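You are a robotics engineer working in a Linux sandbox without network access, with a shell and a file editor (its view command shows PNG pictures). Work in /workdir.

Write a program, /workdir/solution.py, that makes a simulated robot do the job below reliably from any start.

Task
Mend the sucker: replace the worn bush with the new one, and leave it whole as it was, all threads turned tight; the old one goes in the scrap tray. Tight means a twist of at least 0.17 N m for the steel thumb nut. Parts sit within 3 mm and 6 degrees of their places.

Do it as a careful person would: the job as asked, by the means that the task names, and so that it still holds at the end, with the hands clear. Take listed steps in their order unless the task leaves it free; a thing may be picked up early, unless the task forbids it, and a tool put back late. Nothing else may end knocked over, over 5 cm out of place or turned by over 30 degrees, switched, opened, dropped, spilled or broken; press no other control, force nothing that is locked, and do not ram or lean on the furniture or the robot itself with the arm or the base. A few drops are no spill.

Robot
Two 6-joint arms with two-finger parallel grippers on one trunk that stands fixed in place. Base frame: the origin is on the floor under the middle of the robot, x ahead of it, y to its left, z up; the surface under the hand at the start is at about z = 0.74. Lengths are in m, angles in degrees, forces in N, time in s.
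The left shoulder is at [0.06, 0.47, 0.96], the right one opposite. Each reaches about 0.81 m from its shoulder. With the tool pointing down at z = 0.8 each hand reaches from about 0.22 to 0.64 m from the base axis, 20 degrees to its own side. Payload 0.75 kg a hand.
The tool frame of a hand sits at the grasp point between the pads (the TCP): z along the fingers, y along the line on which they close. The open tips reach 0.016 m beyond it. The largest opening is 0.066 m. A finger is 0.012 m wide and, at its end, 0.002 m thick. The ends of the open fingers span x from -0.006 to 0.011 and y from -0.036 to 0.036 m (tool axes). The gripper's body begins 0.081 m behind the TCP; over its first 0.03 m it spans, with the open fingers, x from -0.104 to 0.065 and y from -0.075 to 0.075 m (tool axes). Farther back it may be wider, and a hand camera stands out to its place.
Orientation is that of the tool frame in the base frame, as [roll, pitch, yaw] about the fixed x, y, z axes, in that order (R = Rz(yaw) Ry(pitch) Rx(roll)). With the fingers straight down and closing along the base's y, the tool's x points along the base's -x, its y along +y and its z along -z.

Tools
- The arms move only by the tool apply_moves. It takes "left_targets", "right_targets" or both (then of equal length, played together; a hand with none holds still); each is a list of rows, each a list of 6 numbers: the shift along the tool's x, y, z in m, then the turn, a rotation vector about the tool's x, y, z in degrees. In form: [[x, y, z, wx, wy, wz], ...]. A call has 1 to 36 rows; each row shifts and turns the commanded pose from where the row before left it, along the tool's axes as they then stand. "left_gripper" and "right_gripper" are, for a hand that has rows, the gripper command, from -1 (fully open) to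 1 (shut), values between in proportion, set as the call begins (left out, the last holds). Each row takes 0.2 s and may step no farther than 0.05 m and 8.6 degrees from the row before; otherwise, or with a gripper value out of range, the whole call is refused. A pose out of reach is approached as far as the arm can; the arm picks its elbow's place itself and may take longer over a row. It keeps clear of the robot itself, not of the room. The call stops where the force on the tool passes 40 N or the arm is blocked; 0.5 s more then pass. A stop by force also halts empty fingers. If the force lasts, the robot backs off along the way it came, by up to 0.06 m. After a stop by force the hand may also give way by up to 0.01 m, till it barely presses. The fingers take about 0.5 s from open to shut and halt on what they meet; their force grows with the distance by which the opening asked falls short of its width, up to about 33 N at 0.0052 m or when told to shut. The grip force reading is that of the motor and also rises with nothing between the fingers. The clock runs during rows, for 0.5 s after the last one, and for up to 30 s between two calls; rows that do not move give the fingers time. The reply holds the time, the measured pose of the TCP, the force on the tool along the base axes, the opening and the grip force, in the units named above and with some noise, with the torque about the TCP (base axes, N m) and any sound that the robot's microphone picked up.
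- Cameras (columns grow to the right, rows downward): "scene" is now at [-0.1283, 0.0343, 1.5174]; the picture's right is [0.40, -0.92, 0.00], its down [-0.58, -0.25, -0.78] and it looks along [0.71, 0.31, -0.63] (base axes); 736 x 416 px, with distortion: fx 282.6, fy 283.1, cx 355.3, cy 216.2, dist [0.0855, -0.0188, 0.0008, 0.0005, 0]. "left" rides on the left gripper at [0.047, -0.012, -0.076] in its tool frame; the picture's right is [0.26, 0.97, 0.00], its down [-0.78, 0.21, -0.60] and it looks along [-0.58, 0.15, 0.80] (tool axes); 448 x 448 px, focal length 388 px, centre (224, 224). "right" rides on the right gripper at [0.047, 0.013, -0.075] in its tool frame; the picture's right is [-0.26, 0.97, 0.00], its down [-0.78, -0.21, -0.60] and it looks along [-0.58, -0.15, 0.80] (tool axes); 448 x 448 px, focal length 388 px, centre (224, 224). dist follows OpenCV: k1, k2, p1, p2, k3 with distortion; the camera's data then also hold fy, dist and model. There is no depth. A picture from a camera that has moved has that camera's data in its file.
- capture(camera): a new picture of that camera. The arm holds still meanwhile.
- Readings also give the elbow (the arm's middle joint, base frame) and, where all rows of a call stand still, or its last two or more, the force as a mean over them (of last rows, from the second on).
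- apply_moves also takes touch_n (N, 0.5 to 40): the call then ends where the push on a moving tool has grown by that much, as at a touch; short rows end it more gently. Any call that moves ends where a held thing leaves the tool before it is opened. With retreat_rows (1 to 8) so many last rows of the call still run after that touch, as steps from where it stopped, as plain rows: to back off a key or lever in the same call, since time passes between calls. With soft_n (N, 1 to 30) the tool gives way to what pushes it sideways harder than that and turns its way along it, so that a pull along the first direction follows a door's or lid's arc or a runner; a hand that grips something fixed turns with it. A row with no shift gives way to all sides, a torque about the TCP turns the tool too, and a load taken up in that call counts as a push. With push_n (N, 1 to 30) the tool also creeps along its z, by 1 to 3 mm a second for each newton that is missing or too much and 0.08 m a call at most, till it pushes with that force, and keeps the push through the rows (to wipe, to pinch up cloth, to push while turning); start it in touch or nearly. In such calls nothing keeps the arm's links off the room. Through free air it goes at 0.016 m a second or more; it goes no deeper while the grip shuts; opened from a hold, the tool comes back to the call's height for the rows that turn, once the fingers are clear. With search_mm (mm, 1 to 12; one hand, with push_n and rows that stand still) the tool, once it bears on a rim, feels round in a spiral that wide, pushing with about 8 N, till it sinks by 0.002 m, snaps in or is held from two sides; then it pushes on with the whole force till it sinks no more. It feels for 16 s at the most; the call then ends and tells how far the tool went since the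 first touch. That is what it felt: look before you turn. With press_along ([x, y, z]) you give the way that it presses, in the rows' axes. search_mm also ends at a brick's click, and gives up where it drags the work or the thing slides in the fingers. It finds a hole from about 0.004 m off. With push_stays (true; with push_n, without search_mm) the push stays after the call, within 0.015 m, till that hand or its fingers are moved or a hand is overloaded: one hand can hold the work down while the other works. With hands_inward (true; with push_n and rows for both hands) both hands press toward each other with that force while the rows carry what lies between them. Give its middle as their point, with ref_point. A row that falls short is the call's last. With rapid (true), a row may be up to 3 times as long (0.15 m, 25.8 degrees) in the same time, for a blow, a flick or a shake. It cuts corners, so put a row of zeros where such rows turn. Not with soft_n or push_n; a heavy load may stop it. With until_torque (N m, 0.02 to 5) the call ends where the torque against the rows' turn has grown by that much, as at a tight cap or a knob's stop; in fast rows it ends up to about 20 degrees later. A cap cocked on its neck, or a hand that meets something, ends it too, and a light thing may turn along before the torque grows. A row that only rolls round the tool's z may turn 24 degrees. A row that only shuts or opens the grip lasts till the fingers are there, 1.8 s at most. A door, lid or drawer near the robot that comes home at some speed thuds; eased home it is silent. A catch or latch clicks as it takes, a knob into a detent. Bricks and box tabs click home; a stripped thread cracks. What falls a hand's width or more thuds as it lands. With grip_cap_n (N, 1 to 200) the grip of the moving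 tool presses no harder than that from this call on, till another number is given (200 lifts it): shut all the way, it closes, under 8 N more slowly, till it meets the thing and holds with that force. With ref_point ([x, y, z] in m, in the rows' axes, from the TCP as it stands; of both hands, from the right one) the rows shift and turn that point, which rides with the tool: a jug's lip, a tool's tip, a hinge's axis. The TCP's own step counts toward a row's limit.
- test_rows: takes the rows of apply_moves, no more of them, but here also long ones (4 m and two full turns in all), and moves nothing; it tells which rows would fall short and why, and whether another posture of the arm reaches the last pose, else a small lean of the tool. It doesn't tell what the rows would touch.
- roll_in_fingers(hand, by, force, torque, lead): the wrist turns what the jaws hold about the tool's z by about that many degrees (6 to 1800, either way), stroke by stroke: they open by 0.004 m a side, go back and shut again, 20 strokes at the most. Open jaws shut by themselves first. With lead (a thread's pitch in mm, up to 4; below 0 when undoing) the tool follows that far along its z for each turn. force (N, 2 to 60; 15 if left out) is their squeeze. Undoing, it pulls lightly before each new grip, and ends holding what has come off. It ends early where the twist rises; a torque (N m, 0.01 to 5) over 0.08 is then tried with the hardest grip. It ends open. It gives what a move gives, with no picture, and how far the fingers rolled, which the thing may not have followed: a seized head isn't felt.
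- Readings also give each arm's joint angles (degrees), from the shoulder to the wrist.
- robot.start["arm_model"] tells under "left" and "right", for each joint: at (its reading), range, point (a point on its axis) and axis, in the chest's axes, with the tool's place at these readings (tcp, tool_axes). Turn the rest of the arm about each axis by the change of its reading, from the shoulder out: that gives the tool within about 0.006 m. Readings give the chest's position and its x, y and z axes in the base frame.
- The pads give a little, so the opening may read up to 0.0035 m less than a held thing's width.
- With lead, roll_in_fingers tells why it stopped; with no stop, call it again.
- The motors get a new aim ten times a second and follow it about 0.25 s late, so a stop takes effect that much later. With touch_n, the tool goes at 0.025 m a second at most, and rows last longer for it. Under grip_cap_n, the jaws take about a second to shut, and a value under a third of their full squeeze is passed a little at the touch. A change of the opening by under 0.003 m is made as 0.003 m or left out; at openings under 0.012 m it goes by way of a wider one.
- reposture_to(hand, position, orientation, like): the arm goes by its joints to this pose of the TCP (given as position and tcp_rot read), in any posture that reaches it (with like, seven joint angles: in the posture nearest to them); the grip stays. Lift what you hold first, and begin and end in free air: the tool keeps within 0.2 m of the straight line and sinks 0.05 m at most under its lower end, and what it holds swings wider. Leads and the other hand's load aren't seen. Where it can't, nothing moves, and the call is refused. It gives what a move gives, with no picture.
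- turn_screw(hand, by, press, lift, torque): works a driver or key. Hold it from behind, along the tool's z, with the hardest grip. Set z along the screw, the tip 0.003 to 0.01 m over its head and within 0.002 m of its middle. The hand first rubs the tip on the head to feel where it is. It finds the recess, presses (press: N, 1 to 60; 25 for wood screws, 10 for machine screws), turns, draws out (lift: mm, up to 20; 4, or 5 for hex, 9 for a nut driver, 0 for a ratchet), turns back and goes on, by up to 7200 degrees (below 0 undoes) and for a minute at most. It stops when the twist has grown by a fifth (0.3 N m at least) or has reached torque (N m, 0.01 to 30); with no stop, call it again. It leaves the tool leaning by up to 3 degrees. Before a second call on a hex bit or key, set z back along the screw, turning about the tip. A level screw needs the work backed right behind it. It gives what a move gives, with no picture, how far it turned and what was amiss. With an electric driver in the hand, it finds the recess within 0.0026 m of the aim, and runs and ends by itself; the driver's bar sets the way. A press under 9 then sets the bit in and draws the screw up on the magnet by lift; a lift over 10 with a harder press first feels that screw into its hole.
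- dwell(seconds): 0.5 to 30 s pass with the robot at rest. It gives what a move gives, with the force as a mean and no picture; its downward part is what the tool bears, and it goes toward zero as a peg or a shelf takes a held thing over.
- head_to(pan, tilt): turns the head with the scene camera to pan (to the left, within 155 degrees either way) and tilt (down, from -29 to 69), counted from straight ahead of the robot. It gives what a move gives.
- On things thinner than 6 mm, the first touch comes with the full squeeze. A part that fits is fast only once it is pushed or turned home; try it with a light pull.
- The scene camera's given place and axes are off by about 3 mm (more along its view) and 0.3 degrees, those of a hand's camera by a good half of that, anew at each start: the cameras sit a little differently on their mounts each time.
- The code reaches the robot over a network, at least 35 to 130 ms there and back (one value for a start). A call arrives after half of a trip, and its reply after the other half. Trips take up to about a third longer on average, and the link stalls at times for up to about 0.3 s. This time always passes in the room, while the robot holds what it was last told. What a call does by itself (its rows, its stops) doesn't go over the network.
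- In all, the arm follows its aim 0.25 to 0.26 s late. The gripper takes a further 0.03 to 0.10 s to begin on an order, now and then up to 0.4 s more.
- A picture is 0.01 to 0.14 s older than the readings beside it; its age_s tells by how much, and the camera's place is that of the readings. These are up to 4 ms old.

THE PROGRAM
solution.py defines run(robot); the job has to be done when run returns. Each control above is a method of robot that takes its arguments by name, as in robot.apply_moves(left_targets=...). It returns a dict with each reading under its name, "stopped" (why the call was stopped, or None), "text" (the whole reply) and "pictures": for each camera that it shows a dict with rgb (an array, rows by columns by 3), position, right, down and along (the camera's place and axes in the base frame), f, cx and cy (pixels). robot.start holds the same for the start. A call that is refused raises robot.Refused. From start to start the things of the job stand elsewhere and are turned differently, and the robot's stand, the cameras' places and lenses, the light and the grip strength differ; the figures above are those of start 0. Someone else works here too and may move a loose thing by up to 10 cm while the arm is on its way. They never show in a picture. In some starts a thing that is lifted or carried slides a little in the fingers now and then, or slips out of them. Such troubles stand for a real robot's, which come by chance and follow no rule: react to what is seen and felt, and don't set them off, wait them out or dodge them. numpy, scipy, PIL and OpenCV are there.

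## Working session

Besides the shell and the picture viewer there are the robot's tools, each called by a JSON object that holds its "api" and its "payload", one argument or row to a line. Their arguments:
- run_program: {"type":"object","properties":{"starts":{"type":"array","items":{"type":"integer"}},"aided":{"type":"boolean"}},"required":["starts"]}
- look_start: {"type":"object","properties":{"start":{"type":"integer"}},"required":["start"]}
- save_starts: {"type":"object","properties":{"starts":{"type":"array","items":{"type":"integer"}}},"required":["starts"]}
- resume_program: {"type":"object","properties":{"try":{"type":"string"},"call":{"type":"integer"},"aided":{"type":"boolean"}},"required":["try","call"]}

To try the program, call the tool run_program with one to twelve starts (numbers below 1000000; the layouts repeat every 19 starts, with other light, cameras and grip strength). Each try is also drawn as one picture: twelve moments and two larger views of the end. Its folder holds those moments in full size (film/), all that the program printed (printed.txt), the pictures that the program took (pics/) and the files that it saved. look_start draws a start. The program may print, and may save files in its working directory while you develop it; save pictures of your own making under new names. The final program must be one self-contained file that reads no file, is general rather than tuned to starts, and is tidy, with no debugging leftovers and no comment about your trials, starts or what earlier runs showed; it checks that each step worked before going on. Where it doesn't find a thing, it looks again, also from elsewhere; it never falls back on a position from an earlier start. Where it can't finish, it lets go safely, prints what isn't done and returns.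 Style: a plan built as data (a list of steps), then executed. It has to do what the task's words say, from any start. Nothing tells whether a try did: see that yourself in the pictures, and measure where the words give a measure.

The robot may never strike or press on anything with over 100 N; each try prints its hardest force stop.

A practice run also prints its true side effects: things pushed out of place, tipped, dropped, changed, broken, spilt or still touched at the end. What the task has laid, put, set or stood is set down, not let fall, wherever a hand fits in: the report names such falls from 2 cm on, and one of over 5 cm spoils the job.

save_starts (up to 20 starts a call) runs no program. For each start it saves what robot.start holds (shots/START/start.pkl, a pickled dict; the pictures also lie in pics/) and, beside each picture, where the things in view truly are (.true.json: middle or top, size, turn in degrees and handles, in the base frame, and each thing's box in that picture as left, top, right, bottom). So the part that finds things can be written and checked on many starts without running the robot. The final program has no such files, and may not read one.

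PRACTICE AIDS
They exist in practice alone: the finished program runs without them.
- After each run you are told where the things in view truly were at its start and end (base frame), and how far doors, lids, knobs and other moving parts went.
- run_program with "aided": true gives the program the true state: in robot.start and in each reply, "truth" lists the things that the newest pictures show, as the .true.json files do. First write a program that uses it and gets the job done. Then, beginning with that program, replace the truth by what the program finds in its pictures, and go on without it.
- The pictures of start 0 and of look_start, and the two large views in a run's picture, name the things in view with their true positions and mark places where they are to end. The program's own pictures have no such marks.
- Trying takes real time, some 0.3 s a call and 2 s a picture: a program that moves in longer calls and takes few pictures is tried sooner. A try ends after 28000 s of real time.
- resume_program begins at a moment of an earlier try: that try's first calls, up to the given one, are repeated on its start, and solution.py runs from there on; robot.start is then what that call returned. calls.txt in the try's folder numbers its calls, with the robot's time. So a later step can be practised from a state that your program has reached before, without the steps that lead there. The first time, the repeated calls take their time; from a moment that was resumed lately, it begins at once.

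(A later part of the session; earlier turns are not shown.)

```bash
cd /workdir && cat src/p5_hands.py
```

```text
# ---------------------------------------------------------------- handling the parts

NUT_OPENING, LIGHT_GRIP = 33.0, 21.2
HARDEST, TIGHT, TIGHT_ENOUGH, LOOSE = 0.32, 0.25, 0.2, 0.11
LEAN_BACK, LEAN_AHEAD = -35, 40
HOVER = 18.0
SLIGHT_CANT = np.radians(6)


def leans_from(least):
    return np.arange(least, LEAN_AHEAD, 3)


class Hands(Bench):
    """Taking, carrying, fitting and turning parts."""

    def tool_for(self, place, heading, hold=None):
        """The tool's pose with the held part level at a place."""
        return yawed(heading, place[:3, 3]) @ inv(self.hold if hold is None else hold)

    def clearance(self, part, tools):
        """How near the open hand comes to anything but a part, in each of the poses."""
        points, pads = hand_points(part.opening, self.arm.mount[:3, 3]), apply(tools[0], PADS[None])
        near = [thing for thing in self.obstacles(part) if 0 < distance_to(pads, [thing])[0] < 150]
        return distance_to(np.vstack([apply(tool, points) for tool in tools]), near).reshape(len(tools), -1).min(1)

    def stance(self, part, place, leans=leans_from(0), at_seat=False):
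        return self.best_stance(part, place, leans, at_seat)[1:]

    def best_stance(self, part, place, leans, at_seat, blocked=()):
        """The cost, heading and lean of the best way to have a part at a place; earlier leans are preferred.

        A well bent arm is the steadier, so the hand leans out to spare the arm some of its reach.
        Headings at which the hand has been blocked are shunned. A fallen part is laid down
        askew to the arm, where the wrist can lean both ways to turn it up.
        """
        arm = self.arm
        radial = bearing_of(place[:3, 3], arm.chain.shoulder)
        easiest, headings = radial, radial + np.arange(-150, 151, 7.5)
        if not part.round and not (self.held and not at_seat):
            headings = radial + wrap(yaw_of(place) + np.array([0] if part.tilt else [0, 180]) - radial)
        elif at_seat and part.swing < 90:
            middle = self.middle_heading(place)
            headings = middle + np.arange(-part.swing, part.swing + 1, 5)
            easiest = middle if part.form is NUT else radial
        rise, ease = (max(0, part.pin + 10 - part.seat[2, 3]), 35) if at_seat else (15, 20)
        sample = self.tool_for(place, radial, part.hold(0))
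        error = arm.reading_for(sample) @ inv(sample)
        options = []
        for lean in leans:
            tools = [self.tool_for(place, heading, part.hold(lean)) for heading in headings]
            clears = np.full(len(tools), np.inf) if at_seat else self.clearance(part, tools)
            for heading, tool, clear in zip(headings, tools, clears):
                spare = min(arm.chain.spare(error @ shift(z=up) @ tool) for up in (0, rise))
                cost = abs(lean - leans[0]) + 0.05 * abs(heading - easiest)
                cost += 0.2 * max(0, abs(heading - radial) - 90) + 10 * max(0, abs(heading - radial) - 150)
                cost += 4 * max(0, 12 - clear) + 6 * max(0, 4 - clear)
                cost += 0.6 * max(0, ease - spare) + 3 * max(0, 12 - spare)
                cost += 5 * max(0, 15 - arm.chain.wrist_bend(error @ tool))
                cost += 0.3 * max(0, 55 - abs(heading - radial)) * bool(self.held and part.tilt)
                cost += 25 * sum(abs(heading - other) < 6 for other in blocked)
                options.append((cost + 1.2 * max(0, lean - 12) * (at_seat and part.form is NUT), heading, lean))
        return min(options)

    def middle_heading(self, place):
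        """The way along the sucker's x axis that is nearer to the arm's own bearing."""
        radial = bearing_of(place[:3, 3], self.arm.chain.shoulder)
        return radial + wrap(yaw_of(self.sucker) - radial, 180)

    def way_to_take(self, part, least_lean, blocked):
        """The stance for taking a part: a fallen one so that it can be turned up, a crowded one as there is room."""
        leans = np.arange(LEAN_BACK, LEAN_AHEAD + 1, 5)[::np.sign(part.tilt)] if part.tilt else leans_from(least_lean)
        ways = range(-2, 3) if part.form is PLATE else (0, 1) if part.form is BUSH or part.tilt % 180 else (0,)
        options = []
        for crowded in (0,) if part.mounted else ways:
            part.lay(part.tilt, crowded)
            shunned = [heading for way, heading in blocked if way == crowded]
            cost, heading, lean = self.best_stance(part, part.place, leans_from(0) if crowded else leans,
                                                   part.mounted, shunned)
            options.append((cost + (35 if part.tilt else 15) * abs(crowded), crowded, heading, lean))
        _, crowded, heading, lean = min(options)
        part.lay(part.tilt, crowded)
        return heading, lean

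    def reach_for(self, part, least_lean=0):
        """Put the open fingers round a part."""
        arm, blocked = self.arm, []
        for _ in range(8):
            heading, lean = self.way_to_take(part, least_lean, blocked)
            hold, planned, way = part.hold(lean), part.place, (part.tilt, part.crowded)
            above = max(30, part.height - part.grip[2] + 18, part.pin - part.seat[2, 3] if part.mounted else 0)
            back = apply(yawed(heading), np.array([0 if part.mounted else -0.7 * max(0, lean - 15), 0, above]))
            arm.travel(shift(*back) @ self.grasp(part, heading, hold), opening=part.opening)
            view = self.sight()
            if not (self.scan(part, view, 35) if part.doubtful and part.form in TILTS else self.locate(part, view)):
                self.search(part, *[] if part.mounted else [view])
                continue
            step = gap(part.place, planned)
            if (part.tilt, part.crowded) != way or np.hypot(*step[:2]) > 12 or part.tilt % 180 and abs(step[5]) > 0.5:
                continue
            part.doubtful = False
            miss = arm.miss(shift(z=7) @ self.grasp(part, heading, hold), PADS)
            aside = shift(*miss[:2], -4) @ arm.command
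            arm.send(arm.straight(arm.command, aside, 15) + arm.straight(aside, shift(*miss) @ arm.command, 8))
            if self.locate(part, self.sight()):
                tool = self.grasp(part, heading, hold)
                if arm.creep(tool, force=3, near=1) < 2.5:
                    arm.settle(tool)
                    self.hold, self.heading, self.lean = hold, heading, lean
                    return
                blocked.append((part.crowded, heading))
                arm.relax()
        raise Trouble(f"the fingers could not be put round the {part.name}")

    def grasp(self, part, heading, hold):
        """The tool's pose for taking a part where it is now; the hand cants along with a canted plate."""
        if not part.round:
            heading += wrap(yaw_of(part.place) - heading, 180)
        level = UP * part.grip[2]
        tool = self.tool_for(shift(*apply(part.place, level) - level), heading, hold)
        cant = np.arcsin(part.place[2, 1]) * (part.form is PLATE)
        cant -= np.clip(cant, -SLIGHT_CANT, SLIGHT_CANT)
        return twist(np.r_[0, 0, 0, upright(part.place)[:3, 0] * cant], apply(part.place, level)) @ tool

    def shut_on(self, part):
        """Take hold of a part."""
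        arm = self.arm
        arm.grip(0)
        if not part.waist - 4.5 < arm.width < part.width + (4 if part.crowded else 1.5):
            arm.grip(part.opening)
            part.doubtful = not part.mounted
            raise Trouble(f"the fingers missed the {part.name}")
        arm.relax()
        x, _, z = (inv(arm.tool) @ part.place)[:3, 3]
        self.hold = pose(self.hold[:3, :3], (x, self.hold[1, 3], z))
        self.held, arm.holding, part.firm = part, True, False

    def release(self):
        """Count the held part as standing by itself from now on."""
        self.arm.relax()
        self.held.place, self.held, self.arm.holding = self.arm.tool @ self.hold, None, False

    def let_go(self, above=30):
        """Open the fingers and draw them up."""
        opening = self.held.opening
        self.release()
        self.arm.grip(opening)
        self.arm.move_by(z=above, stride=8)

    def pick_up(self, part, least_lean=0):
        """Take a part off its pin or off the bench."""
        arm = self.arm
        self.reach_for(part, least_lean)
        self.shut_on(part)
        if part.mounted:
            if not self.draw_off(part):
                raise Trouble(f"the {part.name} does not come off")
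        elif arm.creep(shift(z=20) @ arm.tool, force=8, stride=8, near=6) > 10:
            self.let_go()
            part.lost = part.doubtful = True
            raise Trouble(f"the {part.name} does not lift")
        else:
            self.sight()

    def draw_off(self, part, pulls=5):
        """Lift the held part off its pin; if it does not come, leave it as it was."""
        arm, start, foot = self.arm, self.arm.tool, part.place[2, 3]
        top = TABLE + STUD_TOP
        if part.form is not NUT:
            top = max(TABLE + PISTON_TOP + 9, apply(self.piston.place, UP * self.piston.height)[2])
        for _ in range(pulls):
            end = shift(z=top + 4 - (start @ self.hold)[2, 3]) @ start
            if arm.creep(end, force=part.force, stride=4, wiggle=part.wiggle, near=2) < 4:
                self.sight()
                if part.place[2, 3] > top - 1.5:
                    part.mounted = False
                    return True
        arm.creep(shift(z=foot - (start @ self.hold)[2, 3]) @ start, force=1, near=1.5)
        return False

    def fetch(self, part, least_lean, most_lean=LEAN_AHEAD):
        """Have a part upright in the fingers, with their lean within bounds."""
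        for _ in range(8):
            if self.held is not part:
                self.pick_up(part, least_lean)
            else:
                self.sight()
            if not part.tilt and not part.crowded and least_lean - 5 < self.lean <= most_lean:
                return
            self.park()
        raise Trouble(f"the {part.name} cannot be taken the right way")

    def free_spot(self, part, near, arms):
        """The bare place nearest to a point where the arms can easily set down or take a part."""
        cells, room = Scene.GRID[::3, ::3].reshape(-1, 2), self.room[::3, ::3].ravel()
        points = np.c_[cells, np.full(len(cells), TABLE)]
        clear = np.minimum(room, distance_to(points, self.obstacles(part)))
        cost = np.linalg.norm(cells - near[:2], axis=1) + 20 * np.maximum(0, part.radius + 42 - clear)
        cost += 20 * np.maximum(0, 125 - np.linalg.norm(cells - self.sucker[:2, 3], axis=1))
        for arm in arms:
            cost += 5 * np.maximum(0, np.abs(np.linalg.norm(cells - arm.chain.shoulder[:2], axis=1) - 440) - 120)
        return shift(*points[cost.argmin()])

    def set_down(self, place, play=4, ground=plain):
        """Stand the held part at a place, by feel."""
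        arm, part = self.arm, self.held
        heading, _ = self.stance(part, place, [self.lean])
        arm.travel(shift(z=6 + play) @ self.tool_for(place, heading))
        view = self.sight()
        if view.lacks(apply(inv(view.camera) @ place, circle(0, 0, part.radius + 8)[:, :3]), ground, self.solids(view)):
            raise Trouble(f"the place for the {part.name} is not as it was")
        depth = min(part.place[2, 3], apply(arm.tool, TIPS)[2]) - place[2, 3] + play
        if arm.creep(shift(z=-depth) @ arm.tool, self.hold[:3, 3], force=3, stride=4) > 2 * play + 4:
            if not self.see_held(self.sight()):
                self.let_go()
                part.lost = True
            raise Trouble(f"something is in the way of the {part.name}")
        self.let_go()
        part.place = shift(z=place[2, 3] - part.place[2, 3]) @ upright(part.place)

    def turn_over(self, part):
        """Take the fallen part in the fingers as turned toward upright, by as much as the hand can lean."""
        turn = np.clip(part.tilt, LEAN_BACK - self.lean, LEAN_AHEAD - self.lean)
        if abs(turn) > 50 and not part.crowded:
            lying = self.hold @ part.rest
            part.lay(part.tilt - turn)
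            self.hold, self.lean = lying @ inv(part.rest), self.lean + turn

    def park(self):
        """Put the held part on the bench, between the sucker and the robot."""
        part, fallen = self.held, bool(self.held.tilt)
        self.turn_over(part)
        toward = yawed(bearing_of(self.arm.chain.shoulder, self.sucker[:3, 3]), self.sucker[:3, 3])
        self.set_down(self.free_spot(part, apply(toward, np.array([215 if fallen else 125, 0, 0])), [self.arm]))
        part.lay(min(part.tilts, key=lambda tilt: abs(tilt - part.tilt)))
        view = self.sight()
        if not (self.scan(part, view, 35) if fallen else self.locate(part, view)):
            self.search(part, view)

    def pin_of(self, part, view):
        """The top of the pin that a part goes over, as a place."""
        if part.pin == PISTON_TOP:
            self.locate(self.piston, view)
            return self.piston.place @ shift(z=self.piston.height)
        return self.seat_of(part, part.pin - part.seat[2, 3])

    def depth_of(self, part, pin):
        """How far a part is down its pin at least."""
        return min(pin[2, 3], TABLE + part.pin + 1) - part.place[2, 3]

    def thread_on(self, part, depth):
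        """Bring the held part down over its pin; where it bears on the pin's top, feel for the hole."""
        arm = self.arm
        for k in range(5):
            pin = self.pin_of(part, self.sight())
            if part.place[2, 3] > pin[2, 3] + 7:
                arm.creep(self.tool_for(shift(z=4) @ pin, self.heading), self.hold[:3, 3], force=2, near=1.5)
                pin = self.pin_of(part, self.sight())
            if self.depth_of(part, pin) < -1:
                arm.settle(self.tool_for(pin, self.heading), self.hold[:3, 3], level=1.2)
            down = shift(*pin[:2, 3], part.place[2, 3] + self.depth_of(part, pin) - depth - 2)
            arm.creep(self.tool_for(down, self.heading), self.hold[:3, 3], force=1.5, stride=2)
            pin = self.pin_of(part, self.sight())
            if k and self.depth_of(part, pin) < depth - 2 and np.hypot(*gap(part.place, pin)[:2]) < 4.5:
                arm.press(6, search_mm=5)
                pin = self.pin_of(part, self.sight())
            if self.depth_of(part, pin) > depth - 2 and np.hypot(*gap(part.place, pin)[:2]) < 6:
                part.mounted = part.form is not NUT or self.takes_thread(part)
                if part.mounted:
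                    return
            arm.relax()
            arm.move_by(z=25 + pin[2, 3] - part.place[2, 3], stride=6)
            self.sight()
            if self.lean < self.stance(part, self.seat_of(part), at_seat=True)[1] - 6:
                break
            arm.travel(self.tool_for(shift(*pin[:2, 3], TABLE + part.pin + HOVER), self.heading))
        raise Trouble(f"the {part.name} does not go onto its pin")

    def takes_thread(self, nut):
        """Give the held nut a first turn, and try with a light pull whether it is fast."""
        self.arm.roll(self.sweep(nut))
        self.arm.creep(shift(z=7) @ self.arm.tool, force=2.5, stride=2.5, near=1.5)
        self.sight()
        return self.rise_of(nut) < THREAD_LENGTH + 4

    def push_home(self, part):
        """Work the held part down its pin into its seat."""
        arm = self.arm
        for k in range(9):
            aside = yawed(137 * k) @ shift(0.7 * np.sqrt(k))
            seat = shift(*aside[:3, 3]) @ self.seat_of(part, -2)
            force, before = part.force * min(1, (k + 1) / 4), arm.tool[2, 3]
            arm.creep(self.tool_for(seat, self.heading), self.hold[:3, 3], force=force, wiggle=part.wiggle)
            self.sight()
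            stuck = k > 2 and arm.tool[2, 3] > before - 1
            if self.rise_of(part) < (5 if stuck else 1.2):
                return
            arm.relax()
        raise Trouble(f"the {part.name} does not go home")

    def press_on(self, part, force):
        """Press on the middle of a part on its pin with the shut fingertips."""
        arm = self.arm
        heading, lean = self.stance(part, part.place, at_seat=True)
        hold = inv(pose(leaning(lean), UP * part.form.mouth - leaning(lean) @ TIPS))
        arm.travel(shift(z=30) @ self.tool_for(part.place, heading, hold), opening=part.opening)
        if not self.locate(part, self.sight()):
            part.lost = True
            raise Trouble(f"the {part.name} is not on its pin")
        tool = self.tool_for(shift(*apply(part.place, UP * part.form.mouth) - UP * part.form.mouth), heading, hold)
        arm.grip(0)
        arm.creep(shift(z=9) @ tool, TIPS, force=2, near=2)
        arm.settle(tool, TIPS, level=1.2)
        arm.creep(shift(z=-3) @ tool, TIPS, force=4)
        arm.press(force, 15)
        arm.move_by(z=35, stride=8)
        arm.grip(part.opening)

    def carry_to_pin(self, part):
        """Fetch a part and hold it over its pin."""
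        seat = self.seat_of(part)
        lean = self.stance(part.standing(), seat, at_seat=True)[1]
        self.fetch(part, lean, lean + 10)
        self.heading = self.stance(part, seat, [self.lean], at_seat=True)[0]
        top = STUD_TOP if part.form is NUT else PISTON_TOP + self.rise_of(self.piston)
        self.arm.travel(self.tool_for(self.seat_of(part, top + HOVER - part.seat[2, 3]), self.heading))

    def sweep(self, nut):
        """How far the hand may roll either way at a nut without meeting the piston."""
        return min(45, 65 - abs(self.heading - self.middle_heading(nut.place)))

    def steady(self, nut, roll):
        """Have the open hand round a nut, rolled by so much and without strain."""
        arm = self.arm
        tool = self.tool_for(self.seat_of(nut, self.rise_of(nut)), self.heading, nut.hold(self.lean)) @ yawed(roll)
        arm.roll_to(tool, NUT_OPENING)
        for _ in range(3):
            miss = arm.miss(tool, PADS)
            level = -3 < miss[2] < 2 + min(2.5, self.rise_of(nut))
            if level and np.hypot(*miss[:2]) < 3:
                return
            if not level:
                arm.creep(tool, force=2, stride=2, near=2)
            arm.settle(tool, tries=4)
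            arm.relax()

    def stroke(self, nut, start, end, opening):
        """Turn a nut by one roll of the wrist."""
        self.steady(nut, start)
        rise = self.rise_of(nut) - THREAD_PITCH * (end - start) / 360
        self.arm.roll(end - start, wait=2, opening=opening)
        if self.arm.width < nut.width - 4.5 or np.hypot(*(apply(self.arm.tool, PADS) - nut.place[:3, 3])[:2]) > 9:
            raise Trouble(f"the fingers have come off the {nut.name}")
        nut.place = self.seat_of(nut, np.clip(rise, 0, THREAD_LENGTH))

    def strokes_for(self, nut, length):
        return int(np.ceil(max(0, length) / THREAD_PITCH * 180 / self.sweep(nut)))

    def wrench(self, nut, way):
        """Turn a nut on (1) or off (-1) in small steps with the hardest grip; gives the highest twist that it took.

        A leaning hand strains against the stud more with each step, and that share is not counted.
        """
        arm = self.arm
        self.steady(nut, -25 * way)
        arm.roll(8 * way)
        free, highest = arm.twisting(), 0.0
        arm.grip(0)
        for k in range(9):
            arm.roll(3.5 * way)
            twist = way * (arm.twisting() - free)
            highest = max(highest, twist - 0.018 * k)
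            if twist >= HARDEST:
                break
        arm.grip(NUT_OPENING)
        return highest

    def ease(self, nut):
        """Turn a stuck nut off with the fingertips pressing the plate down."""
        arm = self.arm
        self.steady(nut, 20)
        arm.creep(shift(z=-10) @ arm.tool, force=8)
        arm.grip(0)
        arm.send([arm.command @ yawed(-3 * k) for k in range(1, 11)])
        arm.relax()
        arm.grip(NUT_OPENING)

    def reach_nut(self, nut):
        """Put the open fingers round a nut on its stud."""
        known = self.rise_of(nut)
        self.reach_for(nut)
        if not nut.mounted:
            raise Trouble(f"the {nut.name} is not on its stud")
        nut.place = self.seat_of(nut, np.clip(known if nut.firm else self.rise_of(nut), 0, THREAD_LENGTH))

    def run_down(self, nut, strokes):
        """Turn a nut on by so many strokes with a light grip, and then on till it is tight."""
        sweep, twists = self.sweep(nut), []
        for _ in range(8):
            for _ in range(strokes):
                self.stroke(nut, -sweep, sweep, LIGHT_GRIP)
            twists.append(self.wrench(nut, 1))
            if twists[-1] >= TIGHT or sum(twist >= TIGHT_ENOUGH for twist in twists) >= 2:
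                self.arm.move_by(z=30, stride=8)
                return self.check_seat(nut)
            strokes = 3 * (twists[-1] < LOOSE)
        raise Trouble(f"the {nut.name} does not get tight")

    def seated(self, part, view):
        play = 2 if part.form in (BUSH, PLATE) else 3
        return self.locate(part, view) and self.rise_of(part) < play and not self.askew(part)

    def check_seat(self, part):
        """Look whether a part is home, from where the hand is or else from the front."""
        if not (self.seated(part, self.sight()) or self.seated(part, self.look_at(part.place[:3, 3], 150))):
            raise Trouble(f"the {part.name} is not in its seat")
        part.place, part.firm = self.seat_of(part), part.form in (BUSH, PLATE, NUT)
```

```bash
cd /workdir && cat src/p6_job.py src/p7_run.py
```

```text
# ---------------------------------------------------------------- the steps of the job
# Each step goes on from whatever state it finds, so that it can be tried again.

class Job(Hands):

    def stow(self, arm):
        """Draw an arm back before its own shoulder."""
        tool = pose(leaning(0), [330, arm.chain.shoulder[1] * 0.77, TABLE + 260])
        arm.travel(tool)

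    def scenes(self):
        """Pictures of the head's camera: as it is, with the arms drawn back, and turned to either side."""
        yield self.scene()
        for arm in self.arms.values():
            self.stow(arm)
        yield self.scene()
        pan, tilt = self.robot.start["head pan, tilt"]
        for turn in (30, -30, 0):
            self.robot.head_to(pan=pan + turn, tilt=tilt)
            yield self.scene()

    def spot(self, finder, name):
        """The place of a large thing, from the first picture of the head's camera that shows it."""
        for scene in self.scenes():
            places = finder(scene)
            if places:
                return places[0]
        raise Trouble(f"the {name} is nowhere to be seen")

    def survey(self):
        """Find the sucker, the tray, the new bush and the bare parts of the bench."""
        for arm in self.arms.values():
            arm.relax()
        scenes = [Scene(self.robot.start["pictures"]["scene"])]
        self.sucker = self.spot(Scene.suckers, "sucker")
        self.arm, self.helper = sorted(self.arms.values(),
                                       key=lambda arm: level_distance(arm.chain.shoulder, self.sucker[:3, 3]))
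        self.fitter = self.arm
        self.stow(self.helper)
        scenes.append(self.scene())
        self.mount_all()
        if not self.calibrate():
            raise Trouble("the hand's camera does not show the sucker")
        self.sucker = self.arm.shed_world_error() @ self.sucker
        self.mount_all()
        self.room = np.max([scene.room() for scene in scenes + [self.scene()]], axis=0)
        spare = self.parts["new bush"]
        for scene in scenes:
            self.tray = next(iter(scene.trays()), self.tray)
            bushes = [place for place in scene.places(brass, 250, 2200)
                      if 40 < level_distance(place[:3, 3], self.sucker[:3, 3]) < 330]
            spare.place = next(iter(bushes), spare.place)
        if spare.place is None:
            spare.place = self.sucker
            self.search(spare)

    def mount_all(self):
        for part in self.parts.values():
            if part.name != "new bush":
                part.place, part.mounted, part.firm = self.seat_of(part), True, True

    def take_off(self, name):
        part = self.parts[name]
        if name == "cup":
            self.piston.firm = self.parts["ring"].firm = False
        self.lay_aside(part)

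    def lay_aside(self, part):
        """Have a part on the bare bench, wherever it is or has fallen."""
        astray = part.place[2, 3] > TABLE + 10 or self.tray is not None and self.in_tray(part)
        if self.held is not part and (part.mounted or astray):
            self.pick_up(part)
        if self.held:
            self.park()

    def piston_home(self, view):
        """Whether a picture shows the piston down and upright."""
        piston = self.piston
        if not self.locate(piston, view):
            return False
        tip = apply(inv(self.sucker) @ piston.place, UP * piston.height)
        return tip[2] < PISTON_TOP + 2 and np.hypot(*tip[:2]) < 4

    def press_piston(self):
        """Push the piston down into the body and set it upright."""
        arm, piston = self.arm, self.piston
        for _ in range(3):
            if self.piston_home(self.look_at(self.sucker[:3, 3] + UP * 80, 150)):
                return
            self.reach_for(piston)
            self.shut_on(piston)
            arm.creep(self.tool_for(self.seat_of(piston, -1), self.heading), force=piston.force, wiggle=piston.wiggle)
            self.let_go()
            piston.place = self.seat_of(piston)
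            if self.piston_home(self.sight()):
                return
        raise Trouble("the piston does not go down")

    def loosen(self, name):
        """Break a nut loose and turn it clear of the plate."""
        nut = self.parts[name]
        self.reach_nut(nut)
        for number in range(10):
            twist = self.wrench(nut, -1)
            if twist < LOOSE:
                for _ in range(4):
                    self.stroke(nut, self.sweep(nut), -self.sweep(nut), 0)
                return
            if number >= 2 or twist >= TIGHT:
                for _ in range(min(number, 3)):
                    self.ease(nut)
        raise Trouble(f"the {name} does not come loose")

    def unscrew(self, name):
        """Run a nut up its thread, lift it off and stand it on the bench."""
        nut = self.parts[name]
        if nut.mounted:
            self.reach_nut(nut)
            nut.firm, sweep = False, self.sweep(nut)
            for number in range(self.strokes_for(nut, THREAD_LENGTH + 3 - self.rise_of(nut))):
                near_top = self.rise_of(nut) > THREAD_LENGTH - 0.8
                self.stroke(nut, sweep, 0 if near_top and number % 3 == 0 else -sweep, 0)
                if near_top:
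                    self.shut_on(nut)
                    if self.draw_off(nut, 1):
                        break
                    self.release()
                    nut.place = self.seat_of(nut, THREAD_LENGTH)
            else:
                raise Trouble(f"the {name} does not come off its thread")
        self.lay_aside(nut)

    def find_tray(self):
        """Look where the tray is now; gives how far it has moved."""
        last, self.tray = self.tray, self.spot(Scene.trays, "scrap tray")
        return np.inf if last is None else np.linalg.norm(gap(self.tray, last)[:2])

    def change_hands(self):
        self.stow(self.arm)
        self.arm, self.helper = self.helper, self.arm

    def in_tray(self, part):
        return self.held is not part and level_distance(part.place[:3, 3], self.tray[:3, 3]) < 45

    def scrap(self, name):
        """Take a part off and stand it in the scrap tray, with the other hand if that lies too far.

        A part that has fallen into the tray is taken up once more and set down properly.
        """
        part = self.parts[name]
        if self.tray is None:
            self.find_tray()
        if not self.in_tray(part) or part.doubtful and not self.retaken:
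            self.retaken = self.in_tray(part)
            if self.stance(part.standing(), self.tray)[1] > 15 and self.arm is self.fitter:
                self.hand_over(part)
            self.fetch(part, self.stance(part.standing(), self.tray)[1])
            for _ in range(3):
                heading, _ = self.stance(part, self.tray, [self.lean])
                self.arm.travel(self.tool_for(shift(z=140) @ self.tray, heading))
                if self.find_tray() < 15:
                    break
            self.set_down(shift(z=TRAY_FLOOR - TABLE) @ self.tray, 10, red)
            if not self.locate(part, self.sight()):
                part.lost = True
                raise Trouble(f"the {name} is not to be seen in the tray")
        if self.arm is not self.fitter:
            self.change_hands()

    def hand_over(self, part):
        """Leave a part where the other hand reaches it, and go on with that hand."""
        if not self.in_tray(part):
            self.fetch(part, 0)
            between = (self.sucker[:3, 3] + self.tray[:3, 3]) / 2
            self.set_down(self.free_spot(part, between, self.arms.values()))
        self.change_hands()
        self.calibrate()

    def put_on(self, name):
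        """Slide a part down its pin into its seat."""
        part = self.parts[name]
        self.start_on_pin(part, 6)
        self.push_home(part)
        self.let_go(PISTON_TOP + 10 - part.seat[2, 3])
        self.check_seat(part)

    def start_on_pin(self, part, depth):
        """Have a part in the fingers, and so far down its pin at least."""
        if part.mounted and self.held is not part:
            self.reach_for(part)
            self.shut_on(part)
            if part.mounted and self.askew(part):
                self.draw_off(part)
        if not part.mounted:
            self.carry_to_pin(part)
            self.thread_on(part, depth)

    def screw_on(self, name):
        """Start a nut on its stud, run it down and turn it tight."""
        nut, fresh = self.parts[name], not self.parts[name].mounted
        self.start_on_pin(nut, 4.6)
        self.release()
        nut.place = self.seat_of(nut, THREAD_LENGTH if fresh else np.clip(self.rise_of(nut), 0, THREAD_LENGTH))
        self.run_down(nut, self.strokes_for(nut, self.rise_of(nut) + 0.2))

    def tighten(self, name):
        """Take up a nut's slack, now that both bear on the plate, and prove that it is tight."""
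        nut = self.parts[name]
        self.reach_nut(nut)
        self.wrench(nut, 1)
        self.run_down(nut, 0)

    def snap_on(self, name):
        """Set a part on the piston's stem, and press it down with the fingertips till it snaps."""
        arm, part = self.arm, self.parts[name]
        if not part.mounted:
            arm.sounds = ""
            self.start_on_pin(part, 4.6)
            self.let_go()
        for force in (18, 24, 30):
            if "snap" not in arm.sounds:
                self.press_on(part, force)
        if "snap" not in arm.sounds:
            raise Trouble(f"the {name} does not snap on")
        self.check_seat(part)

    def stand_clear(self):
        """Look the sucker over from above, and draw the hand back."""
        view = self.look_at(self.sucker[:3, 3] + UP * 80, 170)
        for name in ("first nut", "second nut", "cup"):
            part = self.parts[name]
            if not self.locate(part, view) or abs(self.rise_of(part)) > 3:
                raise Trouble(f"the {name} is not in its seat")
        self.stow(self.arm)

    def raise_hand(self):
        """Get the hand up into free air, leaving on its pin what is on it."""
        arm, part = self.arm, self.held
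        arm.relax()
        if part and not arm.holding:
            part.place, part.lost, self.held = arm.tool @ self.hold, True, None
        elif part and part.mounted:
            self.let_go(0)
        if not self.held and arm.opening < arm.width + 3:
            arm.grip(arm.width + GAPE)
        arm.move_by(z=max(0, TRAVEL_HEIGHT - arm.tool[2, 3]), stride=6)

    def recover(self):
        """After a trouble, raise the hand and find again what was lost."""
        self.raise_hand()
        for part in self.parts.values():
            if part.lost:
                self.retrieve(part)

    def retrieve(self, part):
        """Find a part that was dropped, on its pin or elsewhere."""
        below, seat = shift(*part.place[:2, 3], TABLE) @ yawed(yaw_of(part.place)), self.seat_of(part)
        part.lay(0)
        part.mounted = np.hypot(*gap(below, seat)[:2]) < 60
        part.place = self.seat_of(part, np.clip(self.rise_of(part), 0, part.pin - part.seat[2, 3] - 3))
        views = (self.look_at(seat[:3, 3], 150, turn) for turn in (0, 40, -40))
        if not (part.mounted and any(convincing(self.locate(part, view)) for view in views)):
            part.place, part.mounted = below, False
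            try:
                self.search(part)
            except Trouble:
                self.bring_back(part)
        part.lost = False

    def bring_back(self, part):
        """Let the other hand search its side of the bench, and set the part where both hands reach it."""
        self.change_hands()
        try:
            self.calibrate()
            self.search(part)
            self.fetch(part, 0)
            self.set_down(self.free_spot(part, self.sucker[:3, 3], self.arms.values()))
        finally:
            self.empty_hand()
            self.change_hands()

    def empty_hand(self):
        self.raise_hand()
        if self.held:
            self.park()

    def give_up(self):
        """Set down what is held and draw the hand back, as far as that can be done safely."""
        try:
            self.empty_hand()
            self.stow(self.arm)
        except (Trouble, self.robot.Refused) as trouble:
            print(f"the hand is not clear: {trouble}")


TRIES = 5
PLAN = [
    (Job.survey,),
    (Job.take_off, "cup"),
    (Job.take_off, "ring"),
    (Job.press_piston,),
    (Job.loosen, "second nut"),
    (Job.loosen, "first nut"),
    (Job.unscrew, "first nut"),
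    (Job.unscrew, "second nut"),
    (Job.take_off, "plate"),
    (Job.scrap, "worn bush"),
    (Job.press_piston,),
    (Job.put_on, "new bush"),
    (Job.put_on, "plate"),
    (Job.screw_on, "second nut"),
    (Job.screw_on, "first nut"),
    (Job.tighten, "second nut"),
    (Job.tighten, "first nut"),
    (Job.put_on, "ring"),
    (Job.snap_on, "cup"),
    (Job.stand_clear,),
]


def title(step, *arguments):
    return " ".join([step.__name__.replace("_", " "), *arguments])


def attempt(job, step, *arguments):
    """Do one step of the plan, recovering and trying again after a trouble."""
    for number in range(TRIES):
        try:
            if number:
                job.recover()
            step(job, *arguments)
            return True
        except (Trouble, job.robot.Refused, ValueError, cv2.error) as trouble:
            print(f"{title(step, *arguments)}: {trouble}")
    return False


def run(robot):
    job = Job(robot)
    for number, entry in enumerate(PLAN):
        if not attempt(job, *entry):
            job.give_up()
            print("Not done:", ", ".join(title(*entry) for entry in PLAN[number:]))
            return
    print("The sucker is mended, and the worn bush is in the scrap tray.")
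```

```bash
cd /workdir && cat src/p4_eyes.py
```

```text
# ---------------------------------------------------------------- what is where

ON_BENCH = spread_of([4, 4, 3], [1.2, 1.2, 6])
ON_PIN = spread_of([2, 2, 2], [2, 2, 1])
ASKEW = spread_of([3, 3, 4], [5, 5, 5])
IN_FINGERS = spread_of([2, 1, 2], [3, 5, 2])
ARM_LENGTH, HIDDEN_STRIP = 700.0, 270.0
PISTON_PLAY = spread_of([0.4, 0.4, 2], [2.5, 2.5, 1])
PLATE_TIPS = [yawed(turn) @ pose(expm(np.radians([cant, pitch, 0])))
              for turn in range(-24, 25, 6) for cant in (-25, 0, 25) for pitch in range(-40, 41, 10)]


def upright(frame):
    return yawed(yaw_of(frame), frame[:3, 3])


def bearing_of(point, origin):
    return np.degrees(np.arctan2(point[1] - origin[1], point[0] - origin[0]))


def level_distance(points, origin):
    return np.linalg.norm(points[..., :2] - origin[:2], axis=-1)


def convincing(fit):
    return fit if fit and fit.score > 0.5 else None


class Bench:
    """The robot's knowledge of the bench, and the looking that keeps it true."""

    def __init__(self, robot):
        self.robot = robot
        self.arms = {side: Arm(robot, side) for side in ("left", "right")}
        self.arm, self.helper = self.arms.values()
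        self.fitter = self.arm
        self.parts = make_parts()
        self.piston = self.parts["piston"]
        self.sucker = self.tray = self.room = None
        self.retaken = False
        self.held, self.hold, self.heading, self.lean = None, None, 0.0, 0

    def seat_of(self, part, rise=0.0):
        return self.sucker @ shift(z=rise) @ part.seat

    def rise_of(self, part):
        return part.place[2, 3] - self.seat_of(part)[2, 3]

    def known_parts(self, but=None):
        if self.held:
            self.held.place = self.arm.tool @ self.hold
        return [part for part in self.parts.values() if part.place is not None and part is not but]

    def obstacles(self, but=None):
        things = [(TRUNK_BULK, np.eye(4)), (BODY_BULK, self.sucker)]
        things += [(part.bulk, part.place) for part in self.known_parts(but)]
        return things + ([] if self.tray is None else [(TRAY_BULK, self.tray)])

    def solids(self, view, but=None):
        """All that may hide a part, in the camera's frame."""
        things = [(BODY, self.sucker)] + [(part.shapes, part.place) for part in self.known_parts(but)]
        return [(shapes, inv(view.camera) @ place) for shapes, place in things]

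    def sight(self, rough=False):
        """Take a picture, and correct the arm's readings by the sucker if it shows."""
        arm = self.arm
        doubt = arm.doubt()
        view = arm.look()
        parts = self.known_parts()
        group = [(BODY, np.eye(4))] + [(p.shapes, inv(self.sucker) @ p.place) for p in parts if p.firm]
        loose = [(p.shapes, inv(view.camera) @ p.place) for p in parts if not p.firm]
        axes = np.kron(np.eye(2), self.sucker[:3, :3])
        found = view.fit(group, inv(view.camera) @ self.sucker, axes.T @ doubt @ axes,
                         apply(inv(self.sucker), arm.tool[:3, 3]), loose, 80 if rough else 10, rough)
        view.anchored = found.score > 0.3 and found.count > 100 or found.score > 0.6 and found.count > 40 and not rough
        if view.anchored:
            arm.learn(self.sucker @ inv(found.frame) @ inv(arm.mount), axes @ found.information @ axes.T)
            view.camera = arm.tool @ arm.mount
        if self.held:
            self.see_held(view)
        return view

    def best_fit(self, part, view, places, spread, about, reach=0, swing=False):
        """The best fit of a part near any of the places, if it shows there."""
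        solids = self.solids(view, part)
        fits = [view.fit([(part.shapes, np.eye(4))], inv(view.camera) @ place, spread, about, solids, reach, swing)
                for place in places]
        if part.colour is not plain and (spread is ON_BENCH or spread is ASKEW):
            patches = Patches(view, part.colour, solids)
            for found in fits:
                found.cover = patches.cover(part.shapes, found.frame)[0]
                found.merit *= found.cover ** 3
        for found in sorted(fits, key=lambda fit: -fit.merit):
            if found.score > (0.25 if found.cover > 0.8 else 0.35):
                if not view.lacks(apply(found.frame, part.face()), part.colour, solids):
                    return found
        return None

    def see_held(self, view):
        """Find how the held part sits in the fingers, if it shows there."""
        part = self.held
        found = self.best_fit(part, view, [self.arm.tool @ self.hold], IN_FINGERS, part.grip, 16)
        if not found and part.form is BUSH or not convincing(found) and part.form is PLATE:
            swings = [twist(np.radians([0, 0, 0, 0, swing, 0]), PADS) for swing in (-50, -35, -20, 20, 35, 50)]
            places = [self.arm.tool @ swing @ self.hold for swing in swings]
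            found = convincing(self.best_fit(part, view, places, IN_FINGERS, part.grip, 24)) or found
        if found:
            self.hold = self.arm.mount @ found.frame
            self.lean = np.degrees(np.arctan2(self.hold[2, 0], -self.hold[2, 2]))
        part.place = self.arm.tool @ self.hold
        return found is not None

    def locate(self, part, view):
        """Find a part on its pin or near its last known place on the bench; gives the fit, if there is one."""
        if part is self.piston and self.held:
            places = [part.place, self.seat_of(part, self.rise_of(part))]
            found = self.best_fit(part, view, places, PISTON_PLAY, UP * 10)
        elif part is self.piston:
            places = [part.place] + [self.seat_of(part, rise) for rise in (0, 4, 8, 12)]
            found = self.best_fit(part, view, places, PISTON_PLAY, UP * 10)
            if not convincing(found):
                tilts = [yawed(way) @ pose(expm([0, 0.075, 0])) @ yawed(-way) for way in range(0, 360, 45)]
                places = [place @ tilt for place in places[1::2] for tilt in tilts]
                found = convincing(self.best_fit(part, view, places, PISTON_PLAY, UP * 10)) or found
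        elif part.mounted:
            places = [part.place] + [self.seat_of(part, rise) for rise in (0, 3, 6, 9)]
            found = self.best_fit(part, view, places, ON_PIN, part.middle)
            found = found or self.best_fit(part, view, places[1:], ON_PIN, part.middle, 16)
            if part.form is PLATE and not convincing(found):
                found = self.hanging_fit(part, view) or found
        elif part.form is PLATE and part.place[2, 3] > TABLE + 5:
            found = convincing(self.best_fit(part, view, [part.place], ASKEW, part.middle, 24))
        else:
            found = self.best_fit(part, view, [upright(part.place)], ON_BENCH, part.middle, 24)
        if found:
            part.place = view.camera @ found.frame
        return found

    def best_matches(self, part, view, places):
        """Those of many places at which a part's silhouette matches a patch of its colour best."""
        patches = Patches(view, part.colour, self.solids(view, part))
        covers = np.array([patches.cover(part.shapes, inv(view.camera) @ place, 16)[0] for place in places])
        return [places[k] for k in np.argsort(-covers)[:8] if covers[k] > 0.4]

    def hanging_fit(self, plate, view):
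        """The best fit of a plate that has fallen back over the piston, turned and tipped any way."""
        places = [self.seat_of(plate, rise) @ yawed(turn) for rise in (0, 9, 18) for turn in range(-90, 90, 5)]
        places = self.best_matches(plate, view, places)[:4]
        if places:
            middle = yawed(yaw_of(places[0]), self.seat_of(plate, 14)[:3, 3])
            places += self.best_matches(plate, view, [middle @ tip for tip in PLATE_TIPS])
        return convincing(self.best_fit(plate, view, [plate.place] + places, ASKEW, plate.middle, 16))

    def propped_fit(self, plate, view, place):
        """The best fit of a plate that seems to lie flat at a place, but rests on other things."""
        pixel = view.project(apply(inv(view.camera), place[:3, 3]))
        heights = [TABLE + max(12, np.abs(tip[2, :2]) @ PLATE.high[:2]) for tip in PLATE_TIPS]
        places = [yawed(yaw_of(place), view.ground_at(pixel, height)) @ tip for tip, height in zip(PLATE_TIPS, heights)]
        return convincing(self.best_fit(plate, view, self.best_matches(plate, view, places), ASKEW, plate.middle, 16))

    def askew(self, part):
        """Whether a mounted part is the plate with its holes beside the studs."""
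        turn = wrap(yaw_of(part.place) - yaw_of(self.sucker), 180)
        return part.form is PLATE and (abs(turn) > 4 or part.place[2, 3] > TABLE + STUD_TOP - 2)

    def floor_at(self, point, but):
        """The height of what a part would lie on at a point: the sucker's plate, its body or the bench."""
        plate = self.parts["plate"]
        blocks = [(BODY[0], self.sucker)] + [(PLATE, plate.place)] * (plate is not but)
        return max([TABLE] + [place[2, 3] + block.high[2] for block, place in blocks
                              if (np.abs(apply(inv(place), point)) < block.high)[:2].all()])

    def may_lie_at(self, point):
        """Whether a point is in reach, and at the sucker, in the tray, on the bare bench or hidden by the trunk."""
        near = [(self.sucker, 140)] + ([] if self.tray is None else [(self.tray, 75)])
        if level_distance(point, self.arm.chain.shoulder) > ARM_LENGTH:
            return False
        return (any(level_distance(point, place[:3, 3]) < radius for place, radius in near) or point[0] < HIDDEN_STRIP
                or self.room[::3, ::3][level_distance(Scene.GRID[::3, ::3], point) < 30].any())

    def vacant(self, part, place):
        """Whether no known thing is at a place, nor one mistaken for the part; the plate may lie on others."""
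        taken, middle = [(DECOY_BULK, decoy) for decoy in part.decoys], apply(place, part.middle[None])
        if part.form is PLATE:
            return distance_to(middle, taken)[0] > 0
        taken += [thing for thing in self.obstacles(part) if thing[0] is not TRAY_BULK]
        return distance_to(middle, taken)[0] > 0 and abs(self.floor_at(place[:3, 3], part) - place[2, 3]) < 10

    def likely_places(self, part, view, radius):
        """The places on the bench or the sucker at which a part matches the picture best."""
        points = [point for point in view.ground_points(TABLE + part.height / 2, 48) if self.may_lie_at(point)]
        points += [apply(self.sucker, np.array([x, y, 0])) for x in (-40, 0, 40) for y in (-8, 8)]
        patches, found = Patches(view, part.colour, self.solids(view, part)), []
        for point in points:
            floor = self.floor_at(point, part)
            for turn in [0] if part.round else range(-90, 90, 12):
                place = yawed(bearing_of(point, self.arm.chain.shoulder) + turn, [*point[:2], floor])
                frame = inv(view.camera) @ place
                pixel = view.project(apply(frame, part.middle))
                if level_distance(point, part.place[:3, 3]) > radius or not patches.near(pixel, 26):
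                    break
                if part.colour is plain:
                    edges = view.edges([(part.shapes, np.eye(4))], frame)
                    merit, by = view.best_shift(edges[::1 + len(edges) // 150], frame, 26)
                else:
                    merit, by = patches.cover(part.shapes, frame, 26)
                place[:2, 3] = view.ground_at(pixel + by, floor + part.height / 2)[:2]
                found.append((merit, place))
        found.sort(key=lambda pair: -pair[0])
        places = (place for merit, place in found if merit > 0.5 and self.vacant(part, place))
        return list(itertools.islice(places, 8 if part.colour is plain else 4))

    def scan(self, part, view, radius=np.inf):
        """Search a picture for a part that stands or lies within a radius of its supposed place."""
        options, way = [], (part.tilt, part.crowded)
        for tilt in part.tilts:
            part.lay(tilt)
            places = self.likely_places(part, view, radius)
            fits = [self.best_fit(part, view, places, ON_BENCH, part.middle),
                    self.best_fit(part, view, places[:2], ON_BENCH, part.middle, 12, True)]
            if part.form is PLATE and places and not any(fit and fit.score > 0.7 for fit in fits):
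                fits = [*map(convincing, fits), self.propped_fit(part, view, places[0])]
            found = max(filter(None, fits), key=lambda fit: fit.merit, default=None)
            if found and found.count > 50 and self.vacant(part, view.camera @ found.frame):
                distinct = found.least > max(0.75 * found.score, 0.55 if part.form is RING else 0.38)
                if distinct if part.colour is plain else found.cover > 0.65:
                    merit = (found.score + found.least) * found.count ** 0.8 * (found.cover or 1) ** 3
                    options.append((merit, tilt, view.camera @ found.frame))
        if options:
            _, tilt, part.place = max(options, key=lambda option: option[0])
            way, part.mounted = way if tilt == way[0] else (tilt,), False
        part.lay(*way)
        return bool(options)

    def look_at(self, point, distance, turn=0, rough=False):
        """Look at a point from so far, turned by so much from the arm's own bearing."""
        arm = self.arm
        for lean in (0, 10, 20, 30):
            tool = yawed(bearing_of(point, arm.chain.shoulder) + turn) @ pose(leaning(lean))
            tool[:3, 3] = point - apply(tool @ arm.mount, np.array([0, -0.15, 1]) * distance)
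            tool[2, 3] = max(tool[2, 3], TRAVEL_HEIGHT)
            if arm.chain.spare(tool) > 0:
                break
        arm.travel(tool, **({} if self.held else {"opening": FULL_OPENING}))
        return self.sight(rough)

    def views_for(self, part):
        """Pictures of where a part was, of where the head sees its colour, and of the bench all round."""
        point = np.r_[part.last_known[:2, 3], TABLE]
        for turn in (0, 50):
            yield self.look_at(point, 260, turn)
        hints = [] if part.colour is plain else self.scene().places(part.colour, 200, 8 * part.radius ** 2)
        hints = [hint[:3, 3] for hint in hints if self.may_lie_at(hint[:3, 3]) and self.vacant(part, hint)]
        for hint in sorted(hints, key=lambda hint: level_distance(hint, point))[:3]:
            yield self.look_at(hint, 260)
        yield self.look_at(point, 260, -50)
        offsets = ((-130, 0), (90, 0), (0, 150), (0, -150), (-130, 150), (-130, -150), (-250, 60), (-270, -110),
                   (0, 280), (0, -320), (-170, -320))
        for middle, turn in ((point, 0), (self.sucker[:3, 3], 70)):
            for spot in middle + np.c_[offsets, np.zeros(len(offsets))]:
                if 250 < level_distance(spot, self.arm.chain.shoulder) < ARM_LENGTH + 30:
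                    yield self.look_at(spot, 280, turn)

    def search(self, part, *views):
        """Look for a part all round where it was last known to be, in the given pictures first."""
        if part.doubtful and part.last_known is not None:
            part.decoys.append(part.place)
        else:
            part.last_known, part.decoys = part.place, []
        for view in itertools.chain(views, self.views_for(part)):
            if part.mounted and self.locate(part, view) or self.scan(part, view):
                part.lost, part.doubtful = False, not part.mounted
                return
        part.lost, part.decoys = True, []
        raise Trouble(f"the {part.name} is nowhere to be seen")

    def scene(self):
        return Scene(self.robot.capture(camera="scene")["pictures"]["scene"])

    def calibrate(self):
        """Find the error of the working arm's readings by looking at the sucker from two sides."""
        arm = self.arm
        arm.anchor = self.sucker[:3, 3]
        target = arm.anchor + UP * 60
        seen = [self.look_at(target, 280, 0, rough=True).anchored]
        arm.find_mount()
        seen += [self.look_at(target, 210, turn, rough=True).anchored for turn in (-40, 20)]
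        return sum(seen) >= 2
```

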